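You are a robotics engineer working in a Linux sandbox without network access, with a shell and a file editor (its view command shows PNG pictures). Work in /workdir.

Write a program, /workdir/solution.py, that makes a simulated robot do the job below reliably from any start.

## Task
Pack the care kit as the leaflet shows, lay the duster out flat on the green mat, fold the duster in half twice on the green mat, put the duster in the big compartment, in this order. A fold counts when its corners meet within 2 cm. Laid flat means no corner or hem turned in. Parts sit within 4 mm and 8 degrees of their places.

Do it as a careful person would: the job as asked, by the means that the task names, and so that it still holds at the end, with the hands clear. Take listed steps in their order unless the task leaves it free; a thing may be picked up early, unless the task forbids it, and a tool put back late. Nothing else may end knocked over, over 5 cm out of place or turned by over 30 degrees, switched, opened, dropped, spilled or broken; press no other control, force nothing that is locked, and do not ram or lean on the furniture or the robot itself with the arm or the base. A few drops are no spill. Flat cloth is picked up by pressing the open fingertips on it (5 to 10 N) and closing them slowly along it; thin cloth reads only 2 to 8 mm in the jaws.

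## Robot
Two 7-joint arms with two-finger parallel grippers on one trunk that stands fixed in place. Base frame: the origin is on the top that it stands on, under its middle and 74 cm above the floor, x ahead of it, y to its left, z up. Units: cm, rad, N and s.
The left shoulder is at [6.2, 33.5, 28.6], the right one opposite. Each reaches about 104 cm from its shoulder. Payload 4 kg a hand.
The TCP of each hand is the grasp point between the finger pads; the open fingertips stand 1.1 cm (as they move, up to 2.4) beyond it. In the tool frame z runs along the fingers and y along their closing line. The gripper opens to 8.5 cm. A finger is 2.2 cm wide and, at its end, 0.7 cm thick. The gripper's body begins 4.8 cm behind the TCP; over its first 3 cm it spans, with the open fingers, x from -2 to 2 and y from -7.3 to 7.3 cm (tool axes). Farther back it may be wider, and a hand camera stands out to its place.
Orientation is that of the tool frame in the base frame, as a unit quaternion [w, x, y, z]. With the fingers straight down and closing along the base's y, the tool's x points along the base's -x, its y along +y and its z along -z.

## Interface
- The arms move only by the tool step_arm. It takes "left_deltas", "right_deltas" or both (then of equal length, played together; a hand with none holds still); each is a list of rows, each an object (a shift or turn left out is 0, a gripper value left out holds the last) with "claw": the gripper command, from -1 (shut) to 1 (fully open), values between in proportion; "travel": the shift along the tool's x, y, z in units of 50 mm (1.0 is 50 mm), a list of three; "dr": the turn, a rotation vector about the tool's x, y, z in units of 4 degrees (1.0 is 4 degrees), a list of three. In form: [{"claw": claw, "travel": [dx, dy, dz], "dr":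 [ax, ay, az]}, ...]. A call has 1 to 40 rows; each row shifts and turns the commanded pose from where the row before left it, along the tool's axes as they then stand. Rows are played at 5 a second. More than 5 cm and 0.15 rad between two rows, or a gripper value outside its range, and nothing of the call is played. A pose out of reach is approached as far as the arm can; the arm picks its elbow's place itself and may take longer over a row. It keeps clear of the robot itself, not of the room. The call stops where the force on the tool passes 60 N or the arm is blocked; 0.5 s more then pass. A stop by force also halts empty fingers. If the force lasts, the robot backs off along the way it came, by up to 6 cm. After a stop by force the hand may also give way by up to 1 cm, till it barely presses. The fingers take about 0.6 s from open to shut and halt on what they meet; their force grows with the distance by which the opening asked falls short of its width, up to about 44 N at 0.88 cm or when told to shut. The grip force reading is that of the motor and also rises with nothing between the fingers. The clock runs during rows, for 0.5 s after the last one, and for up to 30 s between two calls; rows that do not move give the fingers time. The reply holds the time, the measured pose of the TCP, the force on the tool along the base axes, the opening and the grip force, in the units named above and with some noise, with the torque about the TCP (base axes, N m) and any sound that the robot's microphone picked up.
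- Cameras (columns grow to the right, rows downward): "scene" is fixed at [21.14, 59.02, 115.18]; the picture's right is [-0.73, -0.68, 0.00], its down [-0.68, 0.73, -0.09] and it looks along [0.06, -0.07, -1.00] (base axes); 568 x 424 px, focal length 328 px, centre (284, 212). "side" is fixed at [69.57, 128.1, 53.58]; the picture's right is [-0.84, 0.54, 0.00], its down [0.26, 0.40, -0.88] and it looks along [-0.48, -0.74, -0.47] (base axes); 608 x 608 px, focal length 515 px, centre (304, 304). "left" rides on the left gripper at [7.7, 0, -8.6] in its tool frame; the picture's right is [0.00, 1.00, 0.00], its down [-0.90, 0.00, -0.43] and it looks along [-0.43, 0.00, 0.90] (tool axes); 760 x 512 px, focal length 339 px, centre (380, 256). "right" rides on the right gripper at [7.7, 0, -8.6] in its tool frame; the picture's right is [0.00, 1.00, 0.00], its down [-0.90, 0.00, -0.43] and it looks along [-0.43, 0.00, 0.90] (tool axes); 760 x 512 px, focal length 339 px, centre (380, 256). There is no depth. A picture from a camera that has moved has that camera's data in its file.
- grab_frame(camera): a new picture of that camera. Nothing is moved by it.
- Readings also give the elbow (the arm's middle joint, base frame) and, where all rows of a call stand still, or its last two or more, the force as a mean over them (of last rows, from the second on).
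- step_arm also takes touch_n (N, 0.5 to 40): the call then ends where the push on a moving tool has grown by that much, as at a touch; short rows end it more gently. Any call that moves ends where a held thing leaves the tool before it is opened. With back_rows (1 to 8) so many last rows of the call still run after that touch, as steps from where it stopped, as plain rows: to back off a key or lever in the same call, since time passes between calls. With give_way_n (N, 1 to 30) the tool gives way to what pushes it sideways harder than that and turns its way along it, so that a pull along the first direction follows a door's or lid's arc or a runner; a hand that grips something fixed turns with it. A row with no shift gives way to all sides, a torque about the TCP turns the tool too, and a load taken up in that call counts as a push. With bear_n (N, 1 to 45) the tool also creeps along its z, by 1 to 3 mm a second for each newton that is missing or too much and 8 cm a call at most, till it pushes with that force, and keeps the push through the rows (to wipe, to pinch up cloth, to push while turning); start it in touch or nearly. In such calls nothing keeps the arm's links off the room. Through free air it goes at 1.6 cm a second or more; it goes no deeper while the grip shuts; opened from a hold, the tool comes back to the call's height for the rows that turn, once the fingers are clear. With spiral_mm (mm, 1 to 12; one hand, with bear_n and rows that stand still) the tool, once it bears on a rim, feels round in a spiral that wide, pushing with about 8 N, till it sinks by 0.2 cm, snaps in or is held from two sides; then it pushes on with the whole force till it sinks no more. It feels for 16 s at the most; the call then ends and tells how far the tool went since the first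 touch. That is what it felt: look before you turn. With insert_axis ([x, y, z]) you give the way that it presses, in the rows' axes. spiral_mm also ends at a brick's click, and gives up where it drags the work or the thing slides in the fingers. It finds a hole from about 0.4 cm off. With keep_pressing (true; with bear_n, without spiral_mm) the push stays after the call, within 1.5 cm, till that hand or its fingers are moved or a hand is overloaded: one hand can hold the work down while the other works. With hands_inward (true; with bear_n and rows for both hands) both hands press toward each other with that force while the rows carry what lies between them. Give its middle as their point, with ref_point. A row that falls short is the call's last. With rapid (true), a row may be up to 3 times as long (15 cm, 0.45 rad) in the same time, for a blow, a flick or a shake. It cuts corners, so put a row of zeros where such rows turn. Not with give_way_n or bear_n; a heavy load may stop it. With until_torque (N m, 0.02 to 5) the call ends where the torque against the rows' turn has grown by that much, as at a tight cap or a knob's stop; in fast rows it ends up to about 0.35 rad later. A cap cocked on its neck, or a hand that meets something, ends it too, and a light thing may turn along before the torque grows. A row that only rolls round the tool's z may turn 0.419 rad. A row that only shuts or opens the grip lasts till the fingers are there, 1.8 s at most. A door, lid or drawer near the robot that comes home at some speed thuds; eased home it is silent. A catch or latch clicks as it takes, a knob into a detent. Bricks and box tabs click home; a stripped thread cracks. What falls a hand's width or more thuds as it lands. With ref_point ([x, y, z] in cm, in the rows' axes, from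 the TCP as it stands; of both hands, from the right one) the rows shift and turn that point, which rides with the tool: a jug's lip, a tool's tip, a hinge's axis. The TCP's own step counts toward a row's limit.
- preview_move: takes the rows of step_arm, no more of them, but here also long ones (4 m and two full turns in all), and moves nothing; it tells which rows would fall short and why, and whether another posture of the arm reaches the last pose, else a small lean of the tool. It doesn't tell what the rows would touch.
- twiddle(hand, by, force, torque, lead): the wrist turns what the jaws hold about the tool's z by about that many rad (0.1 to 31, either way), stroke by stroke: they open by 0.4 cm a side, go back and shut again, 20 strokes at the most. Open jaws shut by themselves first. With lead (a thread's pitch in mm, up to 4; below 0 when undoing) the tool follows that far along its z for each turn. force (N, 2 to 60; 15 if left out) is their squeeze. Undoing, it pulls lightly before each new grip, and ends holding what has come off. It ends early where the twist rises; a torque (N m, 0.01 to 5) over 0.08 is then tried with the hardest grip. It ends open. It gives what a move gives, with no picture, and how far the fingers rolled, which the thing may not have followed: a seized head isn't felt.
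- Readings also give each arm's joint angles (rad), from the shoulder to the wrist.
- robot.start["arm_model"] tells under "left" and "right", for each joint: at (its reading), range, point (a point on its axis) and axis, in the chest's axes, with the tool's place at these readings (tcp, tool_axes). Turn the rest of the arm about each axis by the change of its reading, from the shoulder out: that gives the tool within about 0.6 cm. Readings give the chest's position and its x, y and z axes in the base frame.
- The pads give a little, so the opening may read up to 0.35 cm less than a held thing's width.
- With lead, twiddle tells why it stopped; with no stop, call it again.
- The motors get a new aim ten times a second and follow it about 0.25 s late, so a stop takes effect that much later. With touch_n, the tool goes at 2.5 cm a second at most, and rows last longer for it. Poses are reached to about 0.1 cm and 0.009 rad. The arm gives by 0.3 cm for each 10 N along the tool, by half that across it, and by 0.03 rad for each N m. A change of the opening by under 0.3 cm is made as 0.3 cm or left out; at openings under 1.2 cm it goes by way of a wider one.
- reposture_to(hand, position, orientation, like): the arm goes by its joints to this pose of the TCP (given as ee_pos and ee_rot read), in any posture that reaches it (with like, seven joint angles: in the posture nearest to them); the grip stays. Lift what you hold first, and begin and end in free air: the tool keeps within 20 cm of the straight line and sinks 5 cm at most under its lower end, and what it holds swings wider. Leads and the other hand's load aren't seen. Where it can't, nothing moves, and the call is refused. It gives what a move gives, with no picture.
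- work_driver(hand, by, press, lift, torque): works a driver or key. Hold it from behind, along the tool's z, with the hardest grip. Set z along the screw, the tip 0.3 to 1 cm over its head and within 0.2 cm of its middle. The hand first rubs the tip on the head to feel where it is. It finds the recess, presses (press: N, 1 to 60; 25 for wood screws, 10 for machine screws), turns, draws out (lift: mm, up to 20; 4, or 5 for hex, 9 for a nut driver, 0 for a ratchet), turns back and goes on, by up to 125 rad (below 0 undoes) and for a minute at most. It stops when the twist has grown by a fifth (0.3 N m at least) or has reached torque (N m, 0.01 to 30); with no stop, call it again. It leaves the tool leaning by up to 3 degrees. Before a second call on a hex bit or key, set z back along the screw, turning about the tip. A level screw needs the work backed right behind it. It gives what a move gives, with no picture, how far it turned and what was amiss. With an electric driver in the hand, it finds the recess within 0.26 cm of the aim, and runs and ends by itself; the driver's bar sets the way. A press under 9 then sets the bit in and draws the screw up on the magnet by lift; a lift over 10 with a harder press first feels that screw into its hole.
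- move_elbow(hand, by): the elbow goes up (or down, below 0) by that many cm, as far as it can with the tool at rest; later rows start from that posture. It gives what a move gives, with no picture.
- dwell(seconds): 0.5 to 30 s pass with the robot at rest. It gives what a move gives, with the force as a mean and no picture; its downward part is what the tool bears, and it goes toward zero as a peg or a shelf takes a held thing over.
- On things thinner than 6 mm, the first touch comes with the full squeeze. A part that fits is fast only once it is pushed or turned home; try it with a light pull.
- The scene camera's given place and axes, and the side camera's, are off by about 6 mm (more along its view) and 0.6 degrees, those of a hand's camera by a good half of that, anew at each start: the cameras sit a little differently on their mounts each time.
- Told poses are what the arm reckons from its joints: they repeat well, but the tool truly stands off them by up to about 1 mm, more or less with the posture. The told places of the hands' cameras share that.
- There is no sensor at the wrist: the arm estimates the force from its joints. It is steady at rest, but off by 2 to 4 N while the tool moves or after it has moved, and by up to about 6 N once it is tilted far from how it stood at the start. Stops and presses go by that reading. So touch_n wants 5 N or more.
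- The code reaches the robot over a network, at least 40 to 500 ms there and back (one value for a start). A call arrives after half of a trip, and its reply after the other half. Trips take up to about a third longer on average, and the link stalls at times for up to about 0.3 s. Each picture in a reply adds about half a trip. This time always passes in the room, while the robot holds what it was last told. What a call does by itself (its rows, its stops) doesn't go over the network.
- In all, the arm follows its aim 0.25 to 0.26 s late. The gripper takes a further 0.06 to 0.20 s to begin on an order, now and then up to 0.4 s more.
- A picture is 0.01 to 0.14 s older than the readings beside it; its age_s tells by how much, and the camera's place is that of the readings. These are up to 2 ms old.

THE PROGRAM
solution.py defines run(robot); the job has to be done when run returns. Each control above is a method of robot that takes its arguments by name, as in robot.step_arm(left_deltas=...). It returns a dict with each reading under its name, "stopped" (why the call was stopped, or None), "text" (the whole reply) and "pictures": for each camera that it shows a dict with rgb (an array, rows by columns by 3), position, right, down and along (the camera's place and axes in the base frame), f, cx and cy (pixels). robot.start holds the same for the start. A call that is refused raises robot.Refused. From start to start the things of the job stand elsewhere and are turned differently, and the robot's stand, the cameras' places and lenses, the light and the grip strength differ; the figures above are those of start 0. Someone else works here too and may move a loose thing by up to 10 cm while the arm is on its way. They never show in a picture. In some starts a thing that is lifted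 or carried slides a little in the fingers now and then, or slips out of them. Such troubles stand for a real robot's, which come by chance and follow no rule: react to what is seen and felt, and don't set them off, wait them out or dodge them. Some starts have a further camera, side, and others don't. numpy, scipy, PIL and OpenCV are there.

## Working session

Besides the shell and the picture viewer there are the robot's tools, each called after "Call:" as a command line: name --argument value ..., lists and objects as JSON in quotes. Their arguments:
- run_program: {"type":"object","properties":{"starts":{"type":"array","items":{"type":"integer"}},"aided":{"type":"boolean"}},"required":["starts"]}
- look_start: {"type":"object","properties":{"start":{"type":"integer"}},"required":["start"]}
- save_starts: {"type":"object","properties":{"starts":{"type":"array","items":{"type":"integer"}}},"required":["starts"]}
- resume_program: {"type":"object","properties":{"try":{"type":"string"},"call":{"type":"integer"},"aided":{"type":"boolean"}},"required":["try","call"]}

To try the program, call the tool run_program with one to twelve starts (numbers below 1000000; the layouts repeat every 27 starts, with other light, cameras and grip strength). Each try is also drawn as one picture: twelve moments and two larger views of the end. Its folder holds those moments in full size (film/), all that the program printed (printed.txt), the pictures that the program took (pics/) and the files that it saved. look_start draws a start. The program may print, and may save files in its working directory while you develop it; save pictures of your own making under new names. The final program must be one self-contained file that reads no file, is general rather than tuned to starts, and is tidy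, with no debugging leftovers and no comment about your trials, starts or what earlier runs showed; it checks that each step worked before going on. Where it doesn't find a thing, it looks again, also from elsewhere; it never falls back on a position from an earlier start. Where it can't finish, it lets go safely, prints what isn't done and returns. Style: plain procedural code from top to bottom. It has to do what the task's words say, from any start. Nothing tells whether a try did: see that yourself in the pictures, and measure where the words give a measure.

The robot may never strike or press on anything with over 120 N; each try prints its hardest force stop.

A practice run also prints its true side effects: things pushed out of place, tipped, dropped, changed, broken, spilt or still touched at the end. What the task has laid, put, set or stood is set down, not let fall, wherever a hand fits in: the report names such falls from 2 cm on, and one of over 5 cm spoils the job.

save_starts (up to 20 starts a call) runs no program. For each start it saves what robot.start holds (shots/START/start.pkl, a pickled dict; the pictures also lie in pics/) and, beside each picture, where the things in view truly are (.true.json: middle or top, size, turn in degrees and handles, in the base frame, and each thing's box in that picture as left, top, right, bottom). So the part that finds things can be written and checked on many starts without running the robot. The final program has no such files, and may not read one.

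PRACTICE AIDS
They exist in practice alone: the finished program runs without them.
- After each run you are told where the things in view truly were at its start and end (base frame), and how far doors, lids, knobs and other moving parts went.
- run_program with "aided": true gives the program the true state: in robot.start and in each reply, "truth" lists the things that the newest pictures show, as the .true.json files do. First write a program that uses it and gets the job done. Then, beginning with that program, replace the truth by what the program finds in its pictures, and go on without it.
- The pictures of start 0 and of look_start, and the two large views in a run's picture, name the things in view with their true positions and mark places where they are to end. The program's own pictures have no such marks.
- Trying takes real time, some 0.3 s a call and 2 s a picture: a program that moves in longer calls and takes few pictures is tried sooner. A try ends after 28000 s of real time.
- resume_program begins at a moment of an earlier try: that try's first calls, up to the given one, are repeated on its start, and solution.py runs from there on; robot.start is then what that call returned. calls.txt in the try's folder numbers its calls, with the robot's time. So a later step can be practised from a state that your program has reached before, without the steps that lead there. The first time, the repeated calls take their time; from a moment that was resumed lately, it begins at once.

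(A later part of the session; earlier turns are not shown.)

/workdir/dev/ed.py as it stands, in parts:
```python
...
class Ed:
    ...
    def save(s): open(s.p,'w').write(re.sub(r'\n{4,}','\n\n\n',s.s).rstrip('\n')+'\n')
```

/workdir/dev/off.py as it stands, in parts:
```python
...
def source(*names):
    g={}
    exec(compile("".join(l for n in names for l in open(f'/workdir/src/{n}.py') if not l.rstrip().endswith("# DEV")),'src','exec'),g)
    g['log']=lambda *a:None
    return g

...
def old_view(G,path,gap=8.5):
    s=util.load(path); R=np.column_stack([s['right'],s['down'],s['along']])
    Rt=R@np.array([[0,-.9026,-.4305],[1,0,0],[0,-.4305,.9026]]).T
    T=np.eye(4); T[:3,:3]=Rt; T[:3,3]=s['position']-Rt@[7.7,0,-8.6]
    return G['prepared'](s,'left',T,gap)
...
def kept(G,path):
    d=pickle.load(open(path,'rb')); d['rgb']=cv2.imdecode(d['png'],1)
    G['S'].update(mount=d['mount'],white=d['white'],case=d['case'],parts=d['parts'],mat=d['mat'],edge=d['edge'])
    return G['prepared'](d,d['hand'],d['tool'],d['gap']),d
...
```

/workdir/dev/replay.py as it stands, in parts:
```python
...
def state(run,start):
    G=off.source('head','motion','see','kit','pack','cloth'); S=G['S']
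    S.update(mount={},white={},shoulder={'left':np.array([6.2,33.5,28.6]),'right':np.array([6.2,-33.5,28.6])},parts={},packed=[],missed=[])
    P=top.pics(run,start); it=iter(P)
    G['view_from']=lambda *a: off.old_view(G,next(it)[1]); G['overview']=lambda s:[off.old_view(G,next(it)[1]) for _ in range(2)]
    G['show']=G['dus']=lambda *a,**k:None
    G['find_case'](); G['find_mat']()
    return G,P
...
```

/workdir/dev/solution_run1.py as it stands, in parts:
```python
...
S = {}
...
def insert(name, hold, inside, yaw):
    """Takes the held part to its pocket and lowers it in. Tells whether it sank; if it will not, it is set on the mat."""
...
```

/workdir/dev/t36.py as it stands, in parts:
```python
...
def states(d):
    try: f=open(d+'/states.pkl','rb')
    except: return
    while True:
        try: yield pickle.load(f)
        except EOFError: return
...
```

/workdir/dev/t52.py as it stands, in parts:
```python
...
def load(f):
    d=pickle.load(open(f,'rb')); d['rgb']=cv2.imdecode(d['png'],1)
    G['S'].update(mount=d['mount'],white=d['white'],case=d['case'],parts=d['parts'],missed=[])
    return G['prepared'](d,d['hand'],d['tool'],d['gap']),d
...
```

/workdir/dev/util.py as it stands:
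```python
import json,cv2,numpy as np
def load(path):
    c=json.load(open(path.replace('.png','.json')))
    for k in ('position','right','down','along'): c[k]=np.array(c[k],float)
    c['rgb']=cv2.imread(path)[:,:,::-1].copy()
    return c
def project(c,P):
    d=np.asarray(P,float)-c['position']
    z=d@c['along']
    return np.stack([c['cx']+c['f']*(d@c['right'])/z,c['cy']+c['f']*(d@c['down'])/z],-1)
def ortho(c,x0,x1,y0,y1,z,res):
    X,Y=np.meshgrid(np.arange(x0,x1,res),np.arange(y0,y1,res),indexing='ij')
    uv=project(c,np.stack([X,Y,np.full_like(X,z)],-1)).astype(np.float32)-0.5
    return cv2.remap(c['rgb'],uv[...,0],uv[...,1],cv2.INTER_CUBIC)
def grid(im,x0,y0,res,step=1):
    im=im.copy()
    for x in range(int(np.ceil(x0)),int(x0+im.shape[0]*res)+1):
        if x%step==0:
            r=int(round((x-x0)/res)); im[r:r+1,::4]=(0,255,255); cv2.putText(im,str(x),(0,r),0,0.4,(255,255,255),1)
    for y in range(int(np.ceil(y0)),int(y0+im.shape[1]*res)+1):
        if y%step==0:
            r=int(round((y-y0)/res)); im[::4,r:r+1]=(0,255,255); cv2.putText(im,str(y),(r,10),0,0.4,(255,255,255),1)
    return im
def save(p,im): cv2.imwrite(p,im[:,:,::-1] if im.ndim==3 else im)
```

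View /tmp/a.png

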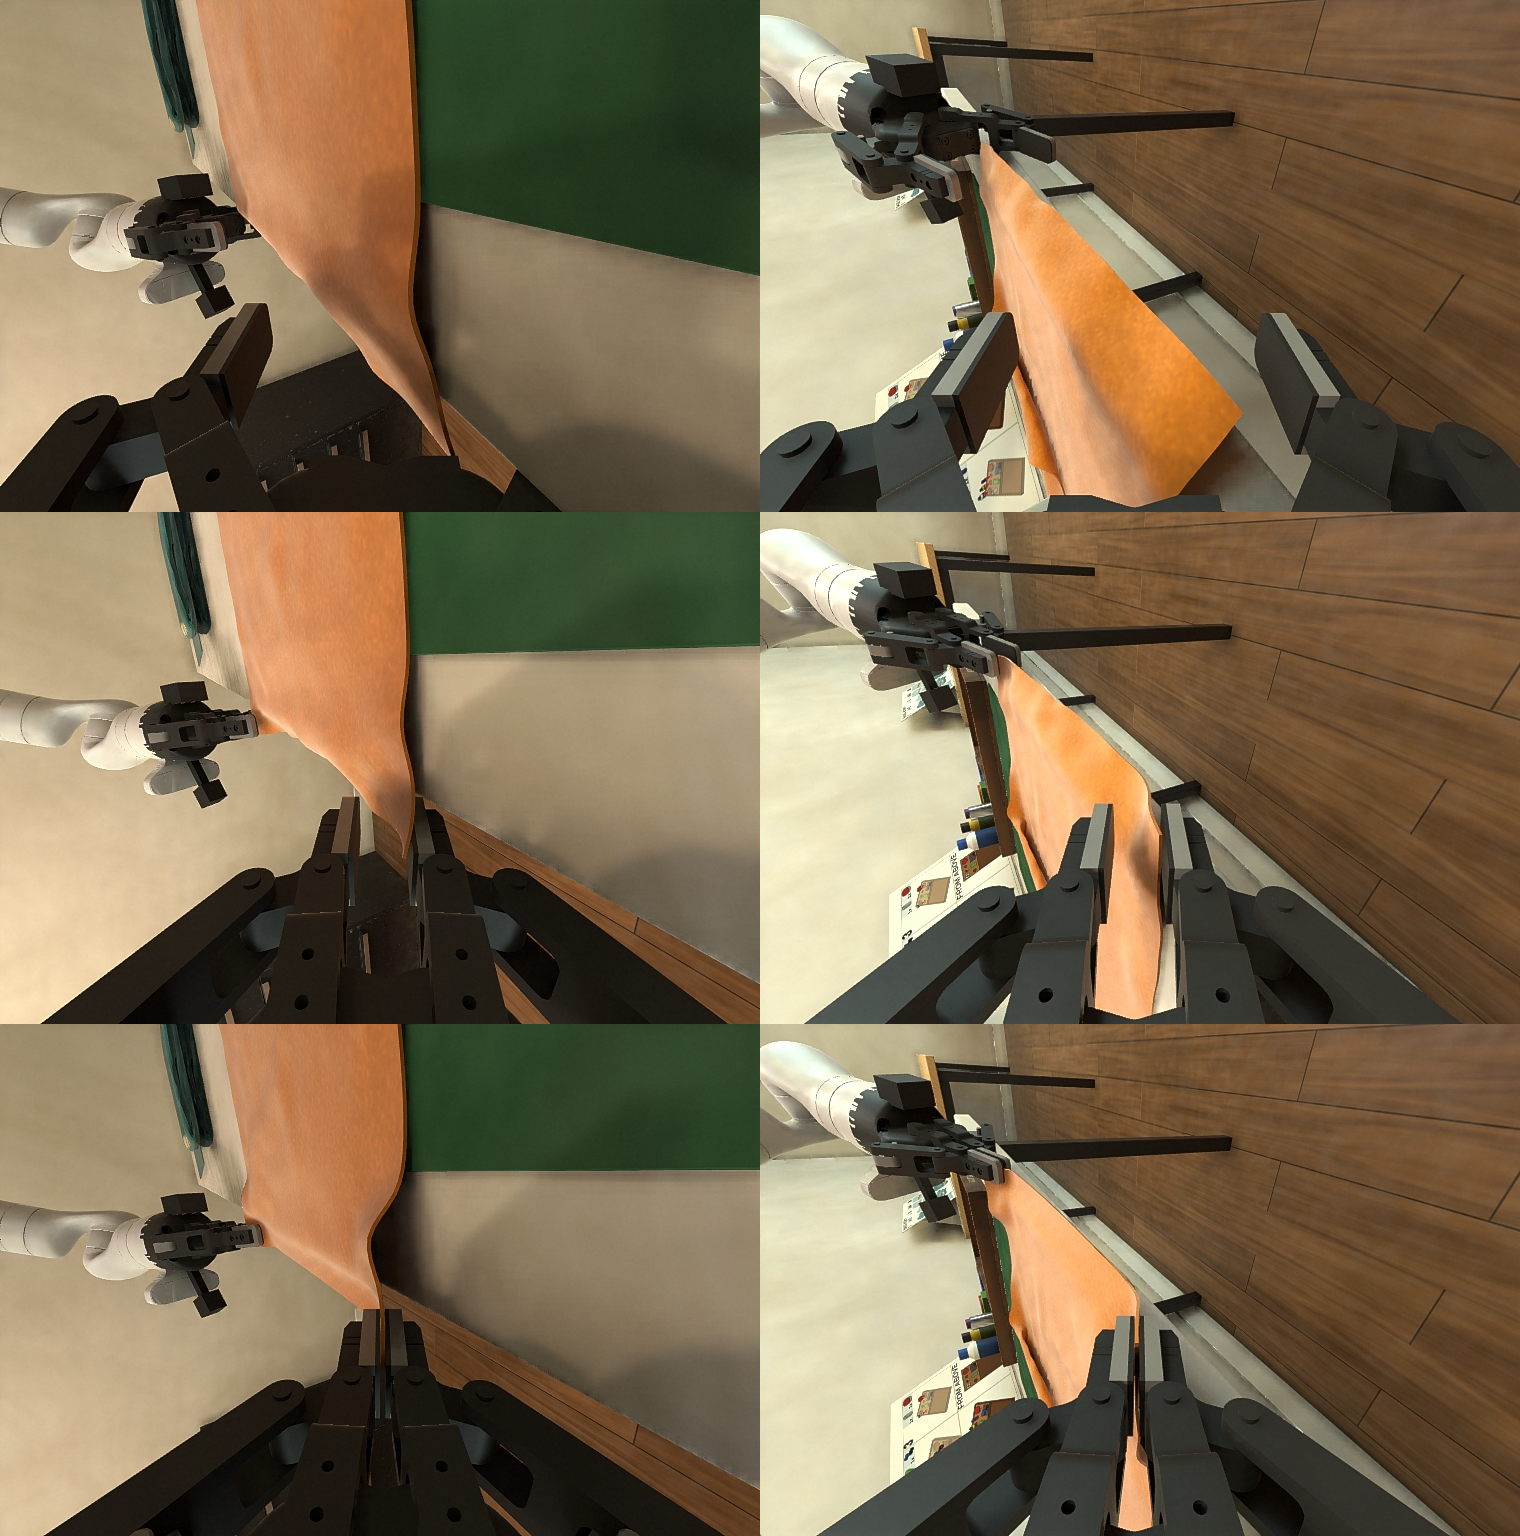

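```bash
cd /workdir && grep -h -E "VARIANT|OFFS" runs/08[123]_start109/log.txt | cut -c1-230; grep -n "def put_away" -A32 src/cloth.py | grep DEV; grep -h -i -E "scoop|put" runs/0{78,79,80}_start*/log.txt | cut -c1-200 | head -30; cat dev/flats.py | cut -c1-250
```

```text
[0 t367 r1] VARIANT {}
[0 t514 r276] VARIANT {depth: 1.20}
[0 t514 r276] OFFS start [[0.50 0.10] [-0.40 -0.20] [-0.10 0.10]] max 0.95 z [0.40 0.30 0.70 0.60] open 8.51 top 2.20
[6 t534 r332] OFFS scooped [[0.50 0.10] [-0.30 -0.20] [-0.10 0.10]] max 0.85 z [0.40 0.30 0.70 0.60] open 0.40 top 2.10
[8 t542 r385] OFFS put [[-0.20 0.30] [-0.20 0.30] [-0.20 0.00]] max 0.36 z [0.80 0.70 1.20 1.00] open 0.40 top 2.90
[11 t546 r399] OFFS end [[-0.20 0.30] [-0.20 0.30] [-0.30 0.00]] max 0.36 z [0.80 0.70 1.20 1.00] open 2.35 top 1.90
[0 t514 r0] VARIANT {depth: 0.60}
[0 t514 r0] OFFS start [[0.50 0.10] [-0.40 -0.20] [-0.10 0.10]] max 0.95 z [0.40 0.30 0.70 0.60] open 8.51 top 2.20
[6 t530 r28] OFFS scooped [[0.50 0.20] [-0.10 -0.10] [0.00 0.20]] max 0.67 z [0.40 0.30 0.80 0.70] open 0.29 top 2.40
[8 t538 r124] OFFS put [[-0.10 0.30] [0.00 0.30] [-0.10 0.00]] max 0.32 z [0.80 0.70 1.20 1.00] open 0.29 top 2.70
[11 t542 r143] OFFS end [[-0.10 0.30] [-0.10 0.40] [-0.20 0.00]] max 0.41 z [0.80 0.70 1.20 1.00] open 2.35 top 2.40
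562-        dus("scooped"); rel("scooped")  # DEV
564-        dus("put")  # DEV
[278 t643 r1648] ROUND 10 put
[286 t663 r1681] DUSTER scooped [[17.70 42.30 0.80] [18.60 42.70 0.60] [18.40 42.30 0.30] [18.10 42.20 1.80]] 0.24 top 2.30
[286 t663 r1681] HOLD scooped {left: [1.05 [13.86 13.87]], right: [2.25 [64.22 64.68]]}
[287 t670 r1726] DUSTER put [[23.10 65.20 1.40] [22.60 65.90 1.00] [22.80 66.00 0.70] [24.30 66.70 2.10]] 0.24 top 3.50
[269 t591 r1484] ROUND 8 put
[278 t613 r1523] DUSTER scooped [[13.80 42.10 0.60] [14.40 42.60 0.40] [14.30 42.50 0.30] [14.10 42.10 0.80]] 0.24 top 2.30
[278 t613 r1523] HOLD scooped {left: [1.05 [14.00 14.01]], right: [2.16 [65.49 65.63]]}
[279 t620 r1572] DUSTER put [[18.80 64.80 1.10] [18.40 65.10 0.90] [18.40 65.10 0.70] [18.70 66.10 1.20]] 0.25 top 3.40
[516 t1172 r3846] ROUND 27 put
[524 t1194 r3896] DUSTER scooped [[17.60 41.60 0.30] [17.80 42.20 0.30] [17.40 42.70 0.60] [18.90 43.00 1.00]] 0.25 top 2.40
[524 t1194 r3896] HOLD scooped {left: [0.35 [13.78 14.25]], right: [2.18 [64.30 64.82]]}
[525 t1201 r3943] DUSTER put [[23.30 64.10 0.70] [22.90 64.40 0.70] [22.50 64.40 1.10] [21.90 67.10 1.40]] 0.27 top 3.50
[456 t1141 r2745] ROUND 20 put
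[464 t1160 r2782] DUSTER scooped [[17.80 41.00 0.90] [18.50 41.60 1.30] [19.10 42.50 0.30] [20.90 41.00 0.30]] 0.26 top 2.00
[464 t1160 r2782] HOLD scooped {left: [0.39 [12.23 14.54]], right: [2.21 [62.95 63.38]]}
[465 t1167 r2834] DUSTER put [[23.10 64.80 1.90] [23.30 64.50 1.90] [22.50 64.80 0.80] [22.70 64.80 0.70]] 0.26 top 3.10
[332 t736 r2453] ROUND 15 put
[340 t753 r2484] DUSTER scooped [[18.40 43.10 1.20] [18.50 42.70 0.30] [17.80 42.60 0.30] [18.70 43.30 0.70]] 0.25 top 2.50
[340 t753 r2484] HOLD scooped {left: [1.20 [13.83 13.95]], right: [2.21 [64.91 64.96]]}
[341 t760 r2530] DUSTER put [[22.80 66.80 1.50] [24.40 65.00 0.70] [24.60 64.40 0.80] [23.10 66.80 1.30]] 0.25 top 3.70
[285 t672 r1722] ROUND 9 put
[293 t693 r1763] DUSTER scooped [[18.60 42.80 0.30] [18.20 42.60 0.40] [18.90 43.10 0.50] [19.50 42.80 0.80]] 0.25 top 1.90
[293 t693 r1763] HOLD scooped {left: [0.20 [13.63 14.31]], right: [2.24 [64.80 65.00]]}
[294 t700 r1810] DUSTER put [[25.00 63.70 0.70] [25.10 63.70 0.90] [24.90 64.00 1.00] [24.60 65.70 1.30]] 0.25 top 2.90
[282 t597 r1677] ROUND 11 put
[290 t615 r1713] DUSTER scooped [[17.70 37.00 0.90] [18.30 36.90 0.70] [18.80 37.50 0.70] [19.40 37.60 0.40]] 0.25 top 2.10
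[290 t615 r1713] HOLD scooped {left: [0.44 [13.83 14.28]], right: [2.16 [59.69 59.86]]}
[291 t622 r1759] DUSTER put [[23.10 60.70 1.30] [23.80 60.00 1.20] [23.40 60.10 1.00] [23.40 60.40 0.80]] 0.25 top 3.30
[301 t697 r1827] ROUND 10 put
[309 t715 r1858] DUSTER scooped [[12.60 46.60 0.50] [13.60 47.40 0.50] [13.00 47.30 0.30] [13.00 46.80 1.10]] 0.24 top 2.80
"""flats.py RUN lo: the near-flat states, both overview views combined, at a larger scale"""
import sys; sys.path.insert(0,'/workdir/dev')
import off,numpy as np,cv2,glob,pickle
G=off.source('head','motion','see'); T=[]
for d in sorted(glob.glob(f'/workdir/runs/{sys.argv[1]}_*')):
    S=[]; f=open(d+'/states.pkl','rb')
    while True:
        try: S.append(pickle.load(f))
        except EOFError: break
    for s in [s for s in S if s['truth']['lies_open']>=float(sys.argv[2])][:int(sys.argv[3])]:
        v,_=off.kept(G,d+'/k%03d.pkl'%(s['k']-1)); c=.11; o=np.array([7,22.5+min(0,_['mat'][1]-43)])
        im=np.clip(np.nan_to_num(G['from_above'](v,v['img'],o,(37,37),0.4,c),nan=.3)*200,0,255).astype(np.uint8)[:,:,::-1].copy()
        for p in s['truth']['own_corners']:
            u=(int((p[1]-o[1])/c),int((p[0]-o[0])/c)); cv2.circle(im,u,2,(255,0,0),-1); cv2.putText(im,'%.1f'%p[2],(u[0]+(12 if u[0]<150 else -42),u[1]+(25 if u[1]<150 else -15)),0,0.45,(255,255,255),1)
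        cv2.putText(im,d.split('start')[1]+' r%d %.2f'%(s['n'],s['truth']['lies_open']),(110,170),0,0.55,(0,255,255),1); T.append(im)
while len(T)%6: T.append(0*T[0])
cv2.imwrite('/tmp/a.png',np.vstack([np.hstack(T[i:i+6]) for i in range(0,len(T),6)]))
```

```bash
cd /workdir && cat > dev/stand.py <<'E'
import sys; sys.path.insert(0,'/workdir/dev')
import off,numpy as np,cv2,glob,pickle,replay
from multiprocessing import Pool
from scipy.spatial import distance
def feats(G,V):
    ring=G['outline_in'](V,0.4)
    if ring is None or G['area'](ring)<0.85*29.8**2: return None
    C=G['box_of'](ring); blunt=distance.cdist(C,ring).min(1); out=[]
    R=[G['outline_in']([v],0.4) for v in V]
    for k in range(4):
        w=G['unit'](C[k]-C.mean(0)); tips=[r[np.argmax(r@w)] for r in R]
        near=[r[np.linalg.norm(r-C[k],axis=1)<4] for r in R]
        if min(map(len,near))==0: out.append((blunt[k],9,9,9)); continue
        hd=max(distance.cdist(near[0],R[1]).min(1).max(),distance.cdist(near[1],R[0]).min(1).max())
        out.append((blunt[k],(tips[0]-tips[1])[1]*-1,hd,max((t-C[k])@w for t in tips)))
    return C,np.array(out)
def aided(d):
    G=off.source('head','motion','see','kit','pack','cloth'); S=[]; f=open(d+'/states.pkl','rb'); rows=[]
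    while True:
        try: S.append(pickle.load(f))
        except EOFError: break
    for s in S:
        if s['truth']['lies_open']>=0.93:
            V=[off.kept(G,d+'/k%03d.pkl'%(s['k']-j))[0] for j in (1,0)]
            r=feats(G,V)
            if r is None: continue
            T=np.array(s['truth']['own_corners'])
            for k in range(4):
                t=T[np.argmin(np.linalg.norm(T[:,:2]-r[0][k],axis=1))]; w=G['unit'](r[0][k]-r[0].mean(0))
                rows.append((k,t[2],(r[0][k]-t[:2])@w,*r[1][k]))
    return rows
def clean(s):
    G,P=replay.state('084',s); o=[]
    L=[(float(l.split()[0]),l) for l in open(f'/workdir/runs/084_start{s}/printed.txt') if l.strip()]
    for (t0,l0),(t1,l) in zip(L,L[1:]):
        if 'Laying' in l0:
            k=min(range(len(P)),key=lambda i:abs(P[i][0]-t1)); r=feats(G,[off.old_view(G,P[j][1]) for j in (k-1,k)])
            if r: o.append(f"{s} {t1:5.0f} {'FLAT' if 'lies flat' in l else '    '} "+" | ".join(" ".join(f"{v:4.1f}" for v in c) for c in r[1]))
    return o
if __name__=='__main__':
    with Pool(6) as p:
        rows=np.array(sum(p.map(aided,sorted(glob.glob('/workdir/runs/07[5-9]_start*')+glob.glob('/workdir/runs/080_start*'))),[]))
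        np.save('/tmp/rows.npy',rows)
        for o in p.map(clean,"307 308 310 311 312 313 314 315 316 317 318 319".split()): print("\n".join(o))
    import matplotlib; matplotlib.use('Agg'); import matplotlib.pyplot as plt
E
sed -i '/import matplotlib/d' dev/stand.py; time python3 dev/stand.py; python3 - <<'E'
import numpy as np
r=np.load('/tmp/rows.npy'); print(len(r)); np.set_printoptions(precision=2,suppress=True)
for k in range(4):
    q=r[r[:,0]==k]; print('corner',k)
    for lo,hi in ((0,.6),(.6,1),(1,1.4),(1.4,1.8),(1.8,4)):
        m=q[(q[:,1]>=lo)&(q[:,1]<hi)]
        if len(m): print(lo,hi,len(m),'short',np.percentile(m[:,2],[10,50,90]),'blunt',np.percentile(m[:,3],[10,50,90]),'disp',np.percentile(m[:,4],[10,50,90]),'hd',np.percentile(m[:,5],[10,50,90]))
E
```

```text
multiprocessing.pool.RemoteTraceback: 
"""
Traceback (most recent call last):
  File "/workdir/dev/stand.py", line 18, in aided
    G=off.source('head','motion','see','kit','pack','cloth'); S=[]; f=open(d+'/states.pkl','rb'); rows=[]
                                                                      ~~~~^^^^^^^^^^^^^^^^^^^^^^
FileNotFoundError: [Errno 2] No such file or directory: '/workdir/runs/076_start109/states.pkl'
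"""

The above exception was the direct cause of the following exception:

Traceback (most recent call last):
  File "/workdir/dev/stand.py", line 42, in <module>
    rows=np.array(sum(p.map(aided,sorted(glob.glob('/workdir/runs/07[5-9]_start*')+glob.glob('/workdir/runs/080_start*'))),[]))
                      ~~~~~^^^^^^^^^^^^^^^^^^^^^^^^^^^^^^^^^^^^^^^^^^^^^^^^^^^^^^^^^^^^^^^^^^^^^^^^^^^^^^^^^^^^^^^^^^^^^^^
FileNotFoundError: [Errno 2] No such file or directory: '/workdir/runs/076_start109/states.pkl'

real	0m5.689s
user	0m9.142s
sys	0m1.320s
Traceback (most recent call last):
  File "<stdin>", line 2, in <module>
FileNotFoundError: [Errno 2] No such file or directory: '/tmp/rows.npy'
```

```bash
cd /workdir && sed -i "s#sorted(glob.glob('/workdir/runs/07\[5-9\]_start\*')+glob.glob('/workdir/runs/080_start\*'))#[f[:-11] for f in sorted(glob.glob('/workdir/runs/07[4-9]_start*/states.pkl')+glob.glob('/workdir/runs/080_start*/states.pkl'))]#" dev/stand.py; time python3 dev/stand.py; python3 - <<'E'
import numpy as np
r=np.load('/tmp/rows.npy'); print(len(r)); np.set_printoptions(precision=2,suppress=True)
for k in range(4):
    q=r[r[:,0]==k]; print('corner',k)
    for lo,hi in ((0,.6),(.6,1),(1,1.4),(1.4,1.8),(1.8,4)):
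        m=q[(q[:,1]>=lo)&(q[:,1]<hi)]
        if len(m): print(lo,hi,len(m),'short',np.percentile(m[:,2],[10,50,90]),'blunt',np.percentile(m[:,3],[10,50,90]),'disp',np.percentile(m[:,4],[10,50,90]),'hd',np.percentile(m[:,5],[10,50,90]))
E
```

```text
307   432 FLAT  0.8  0.3  0.4 -0.4 |  0.4  0.1  0.2 -0.3 |  0.4 -0.1  0.3 -0.3 |  0.3  0.0  0.3 -0.2
307  1221       2.1 -1.3  0.4 -1.7 |  0.9  0.2  0.6 -0.7 |  1.2  1.7  1.0 -0.4 |  0.3  0.1  0.7 -0.1
307  1292 FLAT  0.1  0.3  0.4  0.3 |  1.0 -0.4  0.5 -0.7 |  0.5  0.3  0.3 -0.3 |  0.7  1.3  1.2  0.1
308   563 FLAT  0.1  0.3  0.4  0.2 |  0.6  0.1  0.3 -0.5 |  0.4  0.6  0.9  0.1 |  0.1  0.5  0.8  0.7
310   435 FLAT  0.3  0.2  0.2 -0.2 |  0.4  0.0  0.5 -0.3 |  0.4 -0.1  0.3 -0.4 |  0.0 -0.2  0.5  0.1
311   407 FLAT  0.3  0.3  0.5 -0.1 |  0.5  0.5  0.4 -0.2 |  0.4  0.4  0.9 -0.0 |  0.3  0.8  0.8  0.4
312   452 FLAT  1.0 -0.2  0.5 -0.5 |  1.1 -0.2  0.3 -0.8 |  0.8  1.3  1.2  0.0 |  0.1  0.1  0.3  0.1
312   804       0.3  0.2  0.4  0.2 |  1.0  0.8  0.7 -0.3 |  0.6  0.2  0.4 -0.2 |  1.0 -0.2  0.4 -0.6
312   889 FLAT  0.5  0.2  0.3 -0.3 |  0.4  0.3  0.3 -0.2 |  0.4  0.4  0.6 -0.3 |  0.7  1.3  1.3  0.4
313   924       1.9  0.9  0.9 -1.1 |  0.8 -0.2  0.3 -0.5 |  1.0 -0.5  0.5 -0.5 |  0.3 -0.0  0.2 -0.1
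313  1013       0.3  0.4  0.6  0.2 |  0.5  0.1  0.2 -0.3 |  0.3 -0.1  0.2 -0.2 |  1.4  0.3  0.5 -0.8
313  1105       2.1  1.0  0.9 -1.2 |  0.6  0.0  0.3 -0.4 |  0.6 -0.1  0.4 -0.6 |  0.3 -0.1  0.3 -0.0
313  1192       0.2  0.5  0.6  0.2 |  0.6  0.2  0.3 -0.4 |  0.3  0.1  0.2 -0.2 |  1.4  0.5  0.7 -0.7
313  1278       2.0  0.8  0.7 -1.3 |  0.4 -0.2  0.3 -0.2 |  0.7 -0.2  0.5 -0.7 |  0.2 -0.2  0.3  0.1
313  1621       0.5  0.4  0.7 -0.0 |  0.6 -0.2  0.3 -0.3 |  2.2  1.5  0.2 -2.0 |  0.2 -0.4  0.2  0.1
313  1698       0.2  0.1  0.4  0.1 |  0.9  0.2  0.4 -0.4 |  0.4  0.2  0.3 -0.2 |  1.8  0.2  0.4 -1.5
313  1784       0.5  0.1  0.4 -0.3 |  0.6  0.2  0.3 -0.3 |  2.1  0.8  1.1 -0.8 |  0.3  0.3  0.3  0.5
313  1876       0.1  0.0  0.6  0.3 |  0.8  0.9  0.8 -0.1 |  0.2 -0.1  0.2 -0.1 |  1.8  1.2  0.4 -1.6
313  1966       0.7  0.2  0.5 -0.6 |  0.5  0.2  0.3 -0.1 |  1.7  0.8  0.9 -0.7 |  0.1 -0.3  0.3  0.2
313  2058       0.5  0.0  0.3 -0.1 |  0.8  1.0  0.9 -0.0 |  0.4  0.2  0.3 -0.1 |  1.2  0.6  0.4 -1.1
313  2146       0.6  0.2  0.4 -0.4 |  0.4 -0.1  0.3 -0.1 |  1.7  0.8  1.0 -0.6 |  0.2 -0.3  0.4  0.0
314   377 FLAT  0.4  0.1  0.4 -0.3 |  0.5  0.3  0.3 -0.4 |  0.3  0.6  0.5  0.1 |  0.2  0.3  0.5  0.1
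315   417 FLAT  0.7  0.1  0.3 -0.5 |  0.4 -0.2  0.3 -0.2 |  0.5  0.3  0.2 -0.4 |  0.3 -0.1  0.3  0.0
315   736       3.0  0.8  0.5 -2.1 |  0.1 -0.1  0.4 -0.1 |  0.2  0.4  0.7  0.0 |  1.6  0.1  0.4 -1.1
315   816       0.2 -0.0  0.3 -0.1 |  0.3  0.1  0.3 -0.1 |  0.3 -0.0  0.3 -0.1 |  1.2  0.4  0.9 -0.4
315   897 FLAT  0.1  0.2  0.3  0.1 |  0.3  0.3  0.4  0.0 |  0.6  0.5  0.6 -0.4 |  0.3  0.1  0.5  0.3
316   646 FLAT  1.0  1.4  1.2 -0.1 |  0.5  0.1  0.2 -0.4 |  0.5 -0.1  0.2 -0.4 |  0.5  0.3  0.3  0.7
316   766       0.6 -0.2  0.2 -0.4 |  1.2  0.2  0.7 -0.4 |  0.6 -0.4  0.4 -0.2 |  0.9  0.7  0.7 -0.2
316   848 FLAT  0.9  1.2  1.2 -0.4 |  0.5  0.2  0.2 -0.3 |  0.4 -0.0  0.5 -0.3 |  0.2  0.5  0.4  0.6
316  1239       0.1  1.6  1.5  1.6 |  1.0 -0.4  0.5 -0.5 |  0.6  0.2  0.2 -0.4 |  0.5  0.2  0.4 -0.1
316  1318       0.5  0.3  0.7  0.1 |  0.1  1.4  1.5  1.2 |  0.4  0.2  0.3 -0.3 |  0.3  0.3  0.4  0.1
316  1402 FLAT  0.5 -0.2  0.3 -0.3 |  0.3 -0.2  0.3 -0.0 |  0.5  0.1  0.3 -0.2 |  0.4  0.9  0.9  0.3
317   405 FLAT  0.4 -0.1  0.3 -0.1 |  0.4 -0.0  0.2 -0.2 |  0.3  0.1  0.3 -0.2 |  0.2  0.4  0.4  0.2
318   463 FLAT  0.2 -0.1  0.2 -0.1 |  0.5 -0.0  0.2 -0.4 |  1.0  1.3  1.0 -0.2 |  0.4 -0.2  0.2 -0.3
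319   376 FLAT  0.2 -0.2  0.2 -0.0 |  0.7 -0.1  0.3 -0.6 |  0.3 -0.2  0.3 -0.1 |  0.1  0.1  0.2  0.2
319   916 FLAT  0.3  0.2  0.7 -0.0 |  0.4 -0.3  0.4 -0.1 |  0.4 -0.2  0.3 -0.2 |  0.2 -0.1  0.3 -0.0
319  1139 FLAT  0.4  0.1  0.2 -0.4 |  0.6  0.5  0.6 -0.3 |  0.1 -0.1  0.3 -0.1 |  0.2  0.2  0.2  0.0
148
corner 0
0 0.6 26 short [-0.2  -0.03  0.13] blunt [0.17 0.3  0.45] disp [-0.39 -0.02  0.2 ] hd [0.21 0.44 0.67]
0.6 1 4 short [0.18 0.82 1.37] blunt [0.28 0.65 1.01] disp [-0.38  0.06  0.5 ] hd [0.21 0.42 0.59]
1 1.4 6 short [0.31 1.6  1.75] blunt [0.22 0.95 1.05] disp [0.3  0.44 0.74] hd [0.35 0.43 0.69]
1.8 4 1 short [0.56 0.56 0.56] blunt [0.82 0.82 0.82] disp [1.53 1.53 1.53] hd [1.5 1.5 1.5]
corner 1
0 0.6 19 short [-0.1   0.18  0.69] blunt [0.29 0.54 0.75] disp [-0.32 -0.01  0.36] hd [0.22 0.35 0.58]
0.6 1 3 short [-0.23  0.2   0.25] blunt [0.18 0.38 0.53] disp [0.17 0.29 0.41] hd [0.24 0.3  1.62]
1 1.4 5 short [-0.05  0.08  0.34] blunt [0.41 0.67 0.7 ] disp [0.46 0.74 0.77] hd [0.56 0.74 0.88]
1.4 1.8 1 short [0.65 0.65 0.65] blunt [0.99 0.99 0.99] disp [1.24 1.24 1.24] hd [2.15 2.15 2.15]
corner 2
0 0.6 23 short [0.03 0.27 0.46] blunt [0.34 0.52 0.67] disp [-0.14  0.16  0.57] hd [0.25 0.48 0.82]
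0.6 1 3 short [-0.    0.09  0.33] blunt [0.17 0.5  0.9 ] disp [-0.02  0.14  0.2 ] hd [0.2  0.35 0.43]
1 1.4 1 short [0.26 0.26 0.26] blunt [0.54 0.54 0.54] disp [0.84 0.84 0.84] hd [0.76 0.76 0.76]
corner 3
0 0.6 15 short [-0.03  0.13  0.58] blunt [0.17 0.36 0.91] disp [-0.11  0.07  0.21] hd [0.27 0.46 0.75]
0.6 1 2 short [-0.18 -0.17 -0.16] blunt [0.05 0.08 0.1 ] disp [0.52 0.57 0.62] hd [0.61 0.61 0.62]
1 1.4 10 short [0.19 1.61 1.81] blunt [0.47 0.9  1.27] disp [-0.17  0.12  0.68] hd [0.43 0.46 0.92]
1.4 1.8 4 short [0.92 1.69 2.07] blunt [0.58 1.02 1.22] disp [0.62 0.71 1.1 ] hd [0.69 0.8  1.22]
1.8 4 6 short [1.34 1.84 3.14] blunt [1.07 1.35 1.87] disp [0.56 0.92 1.15] hd [0.92 1.05 1.4 ]
real	0m14.728s
user	0m22.368s
sys	0m4.369s
```

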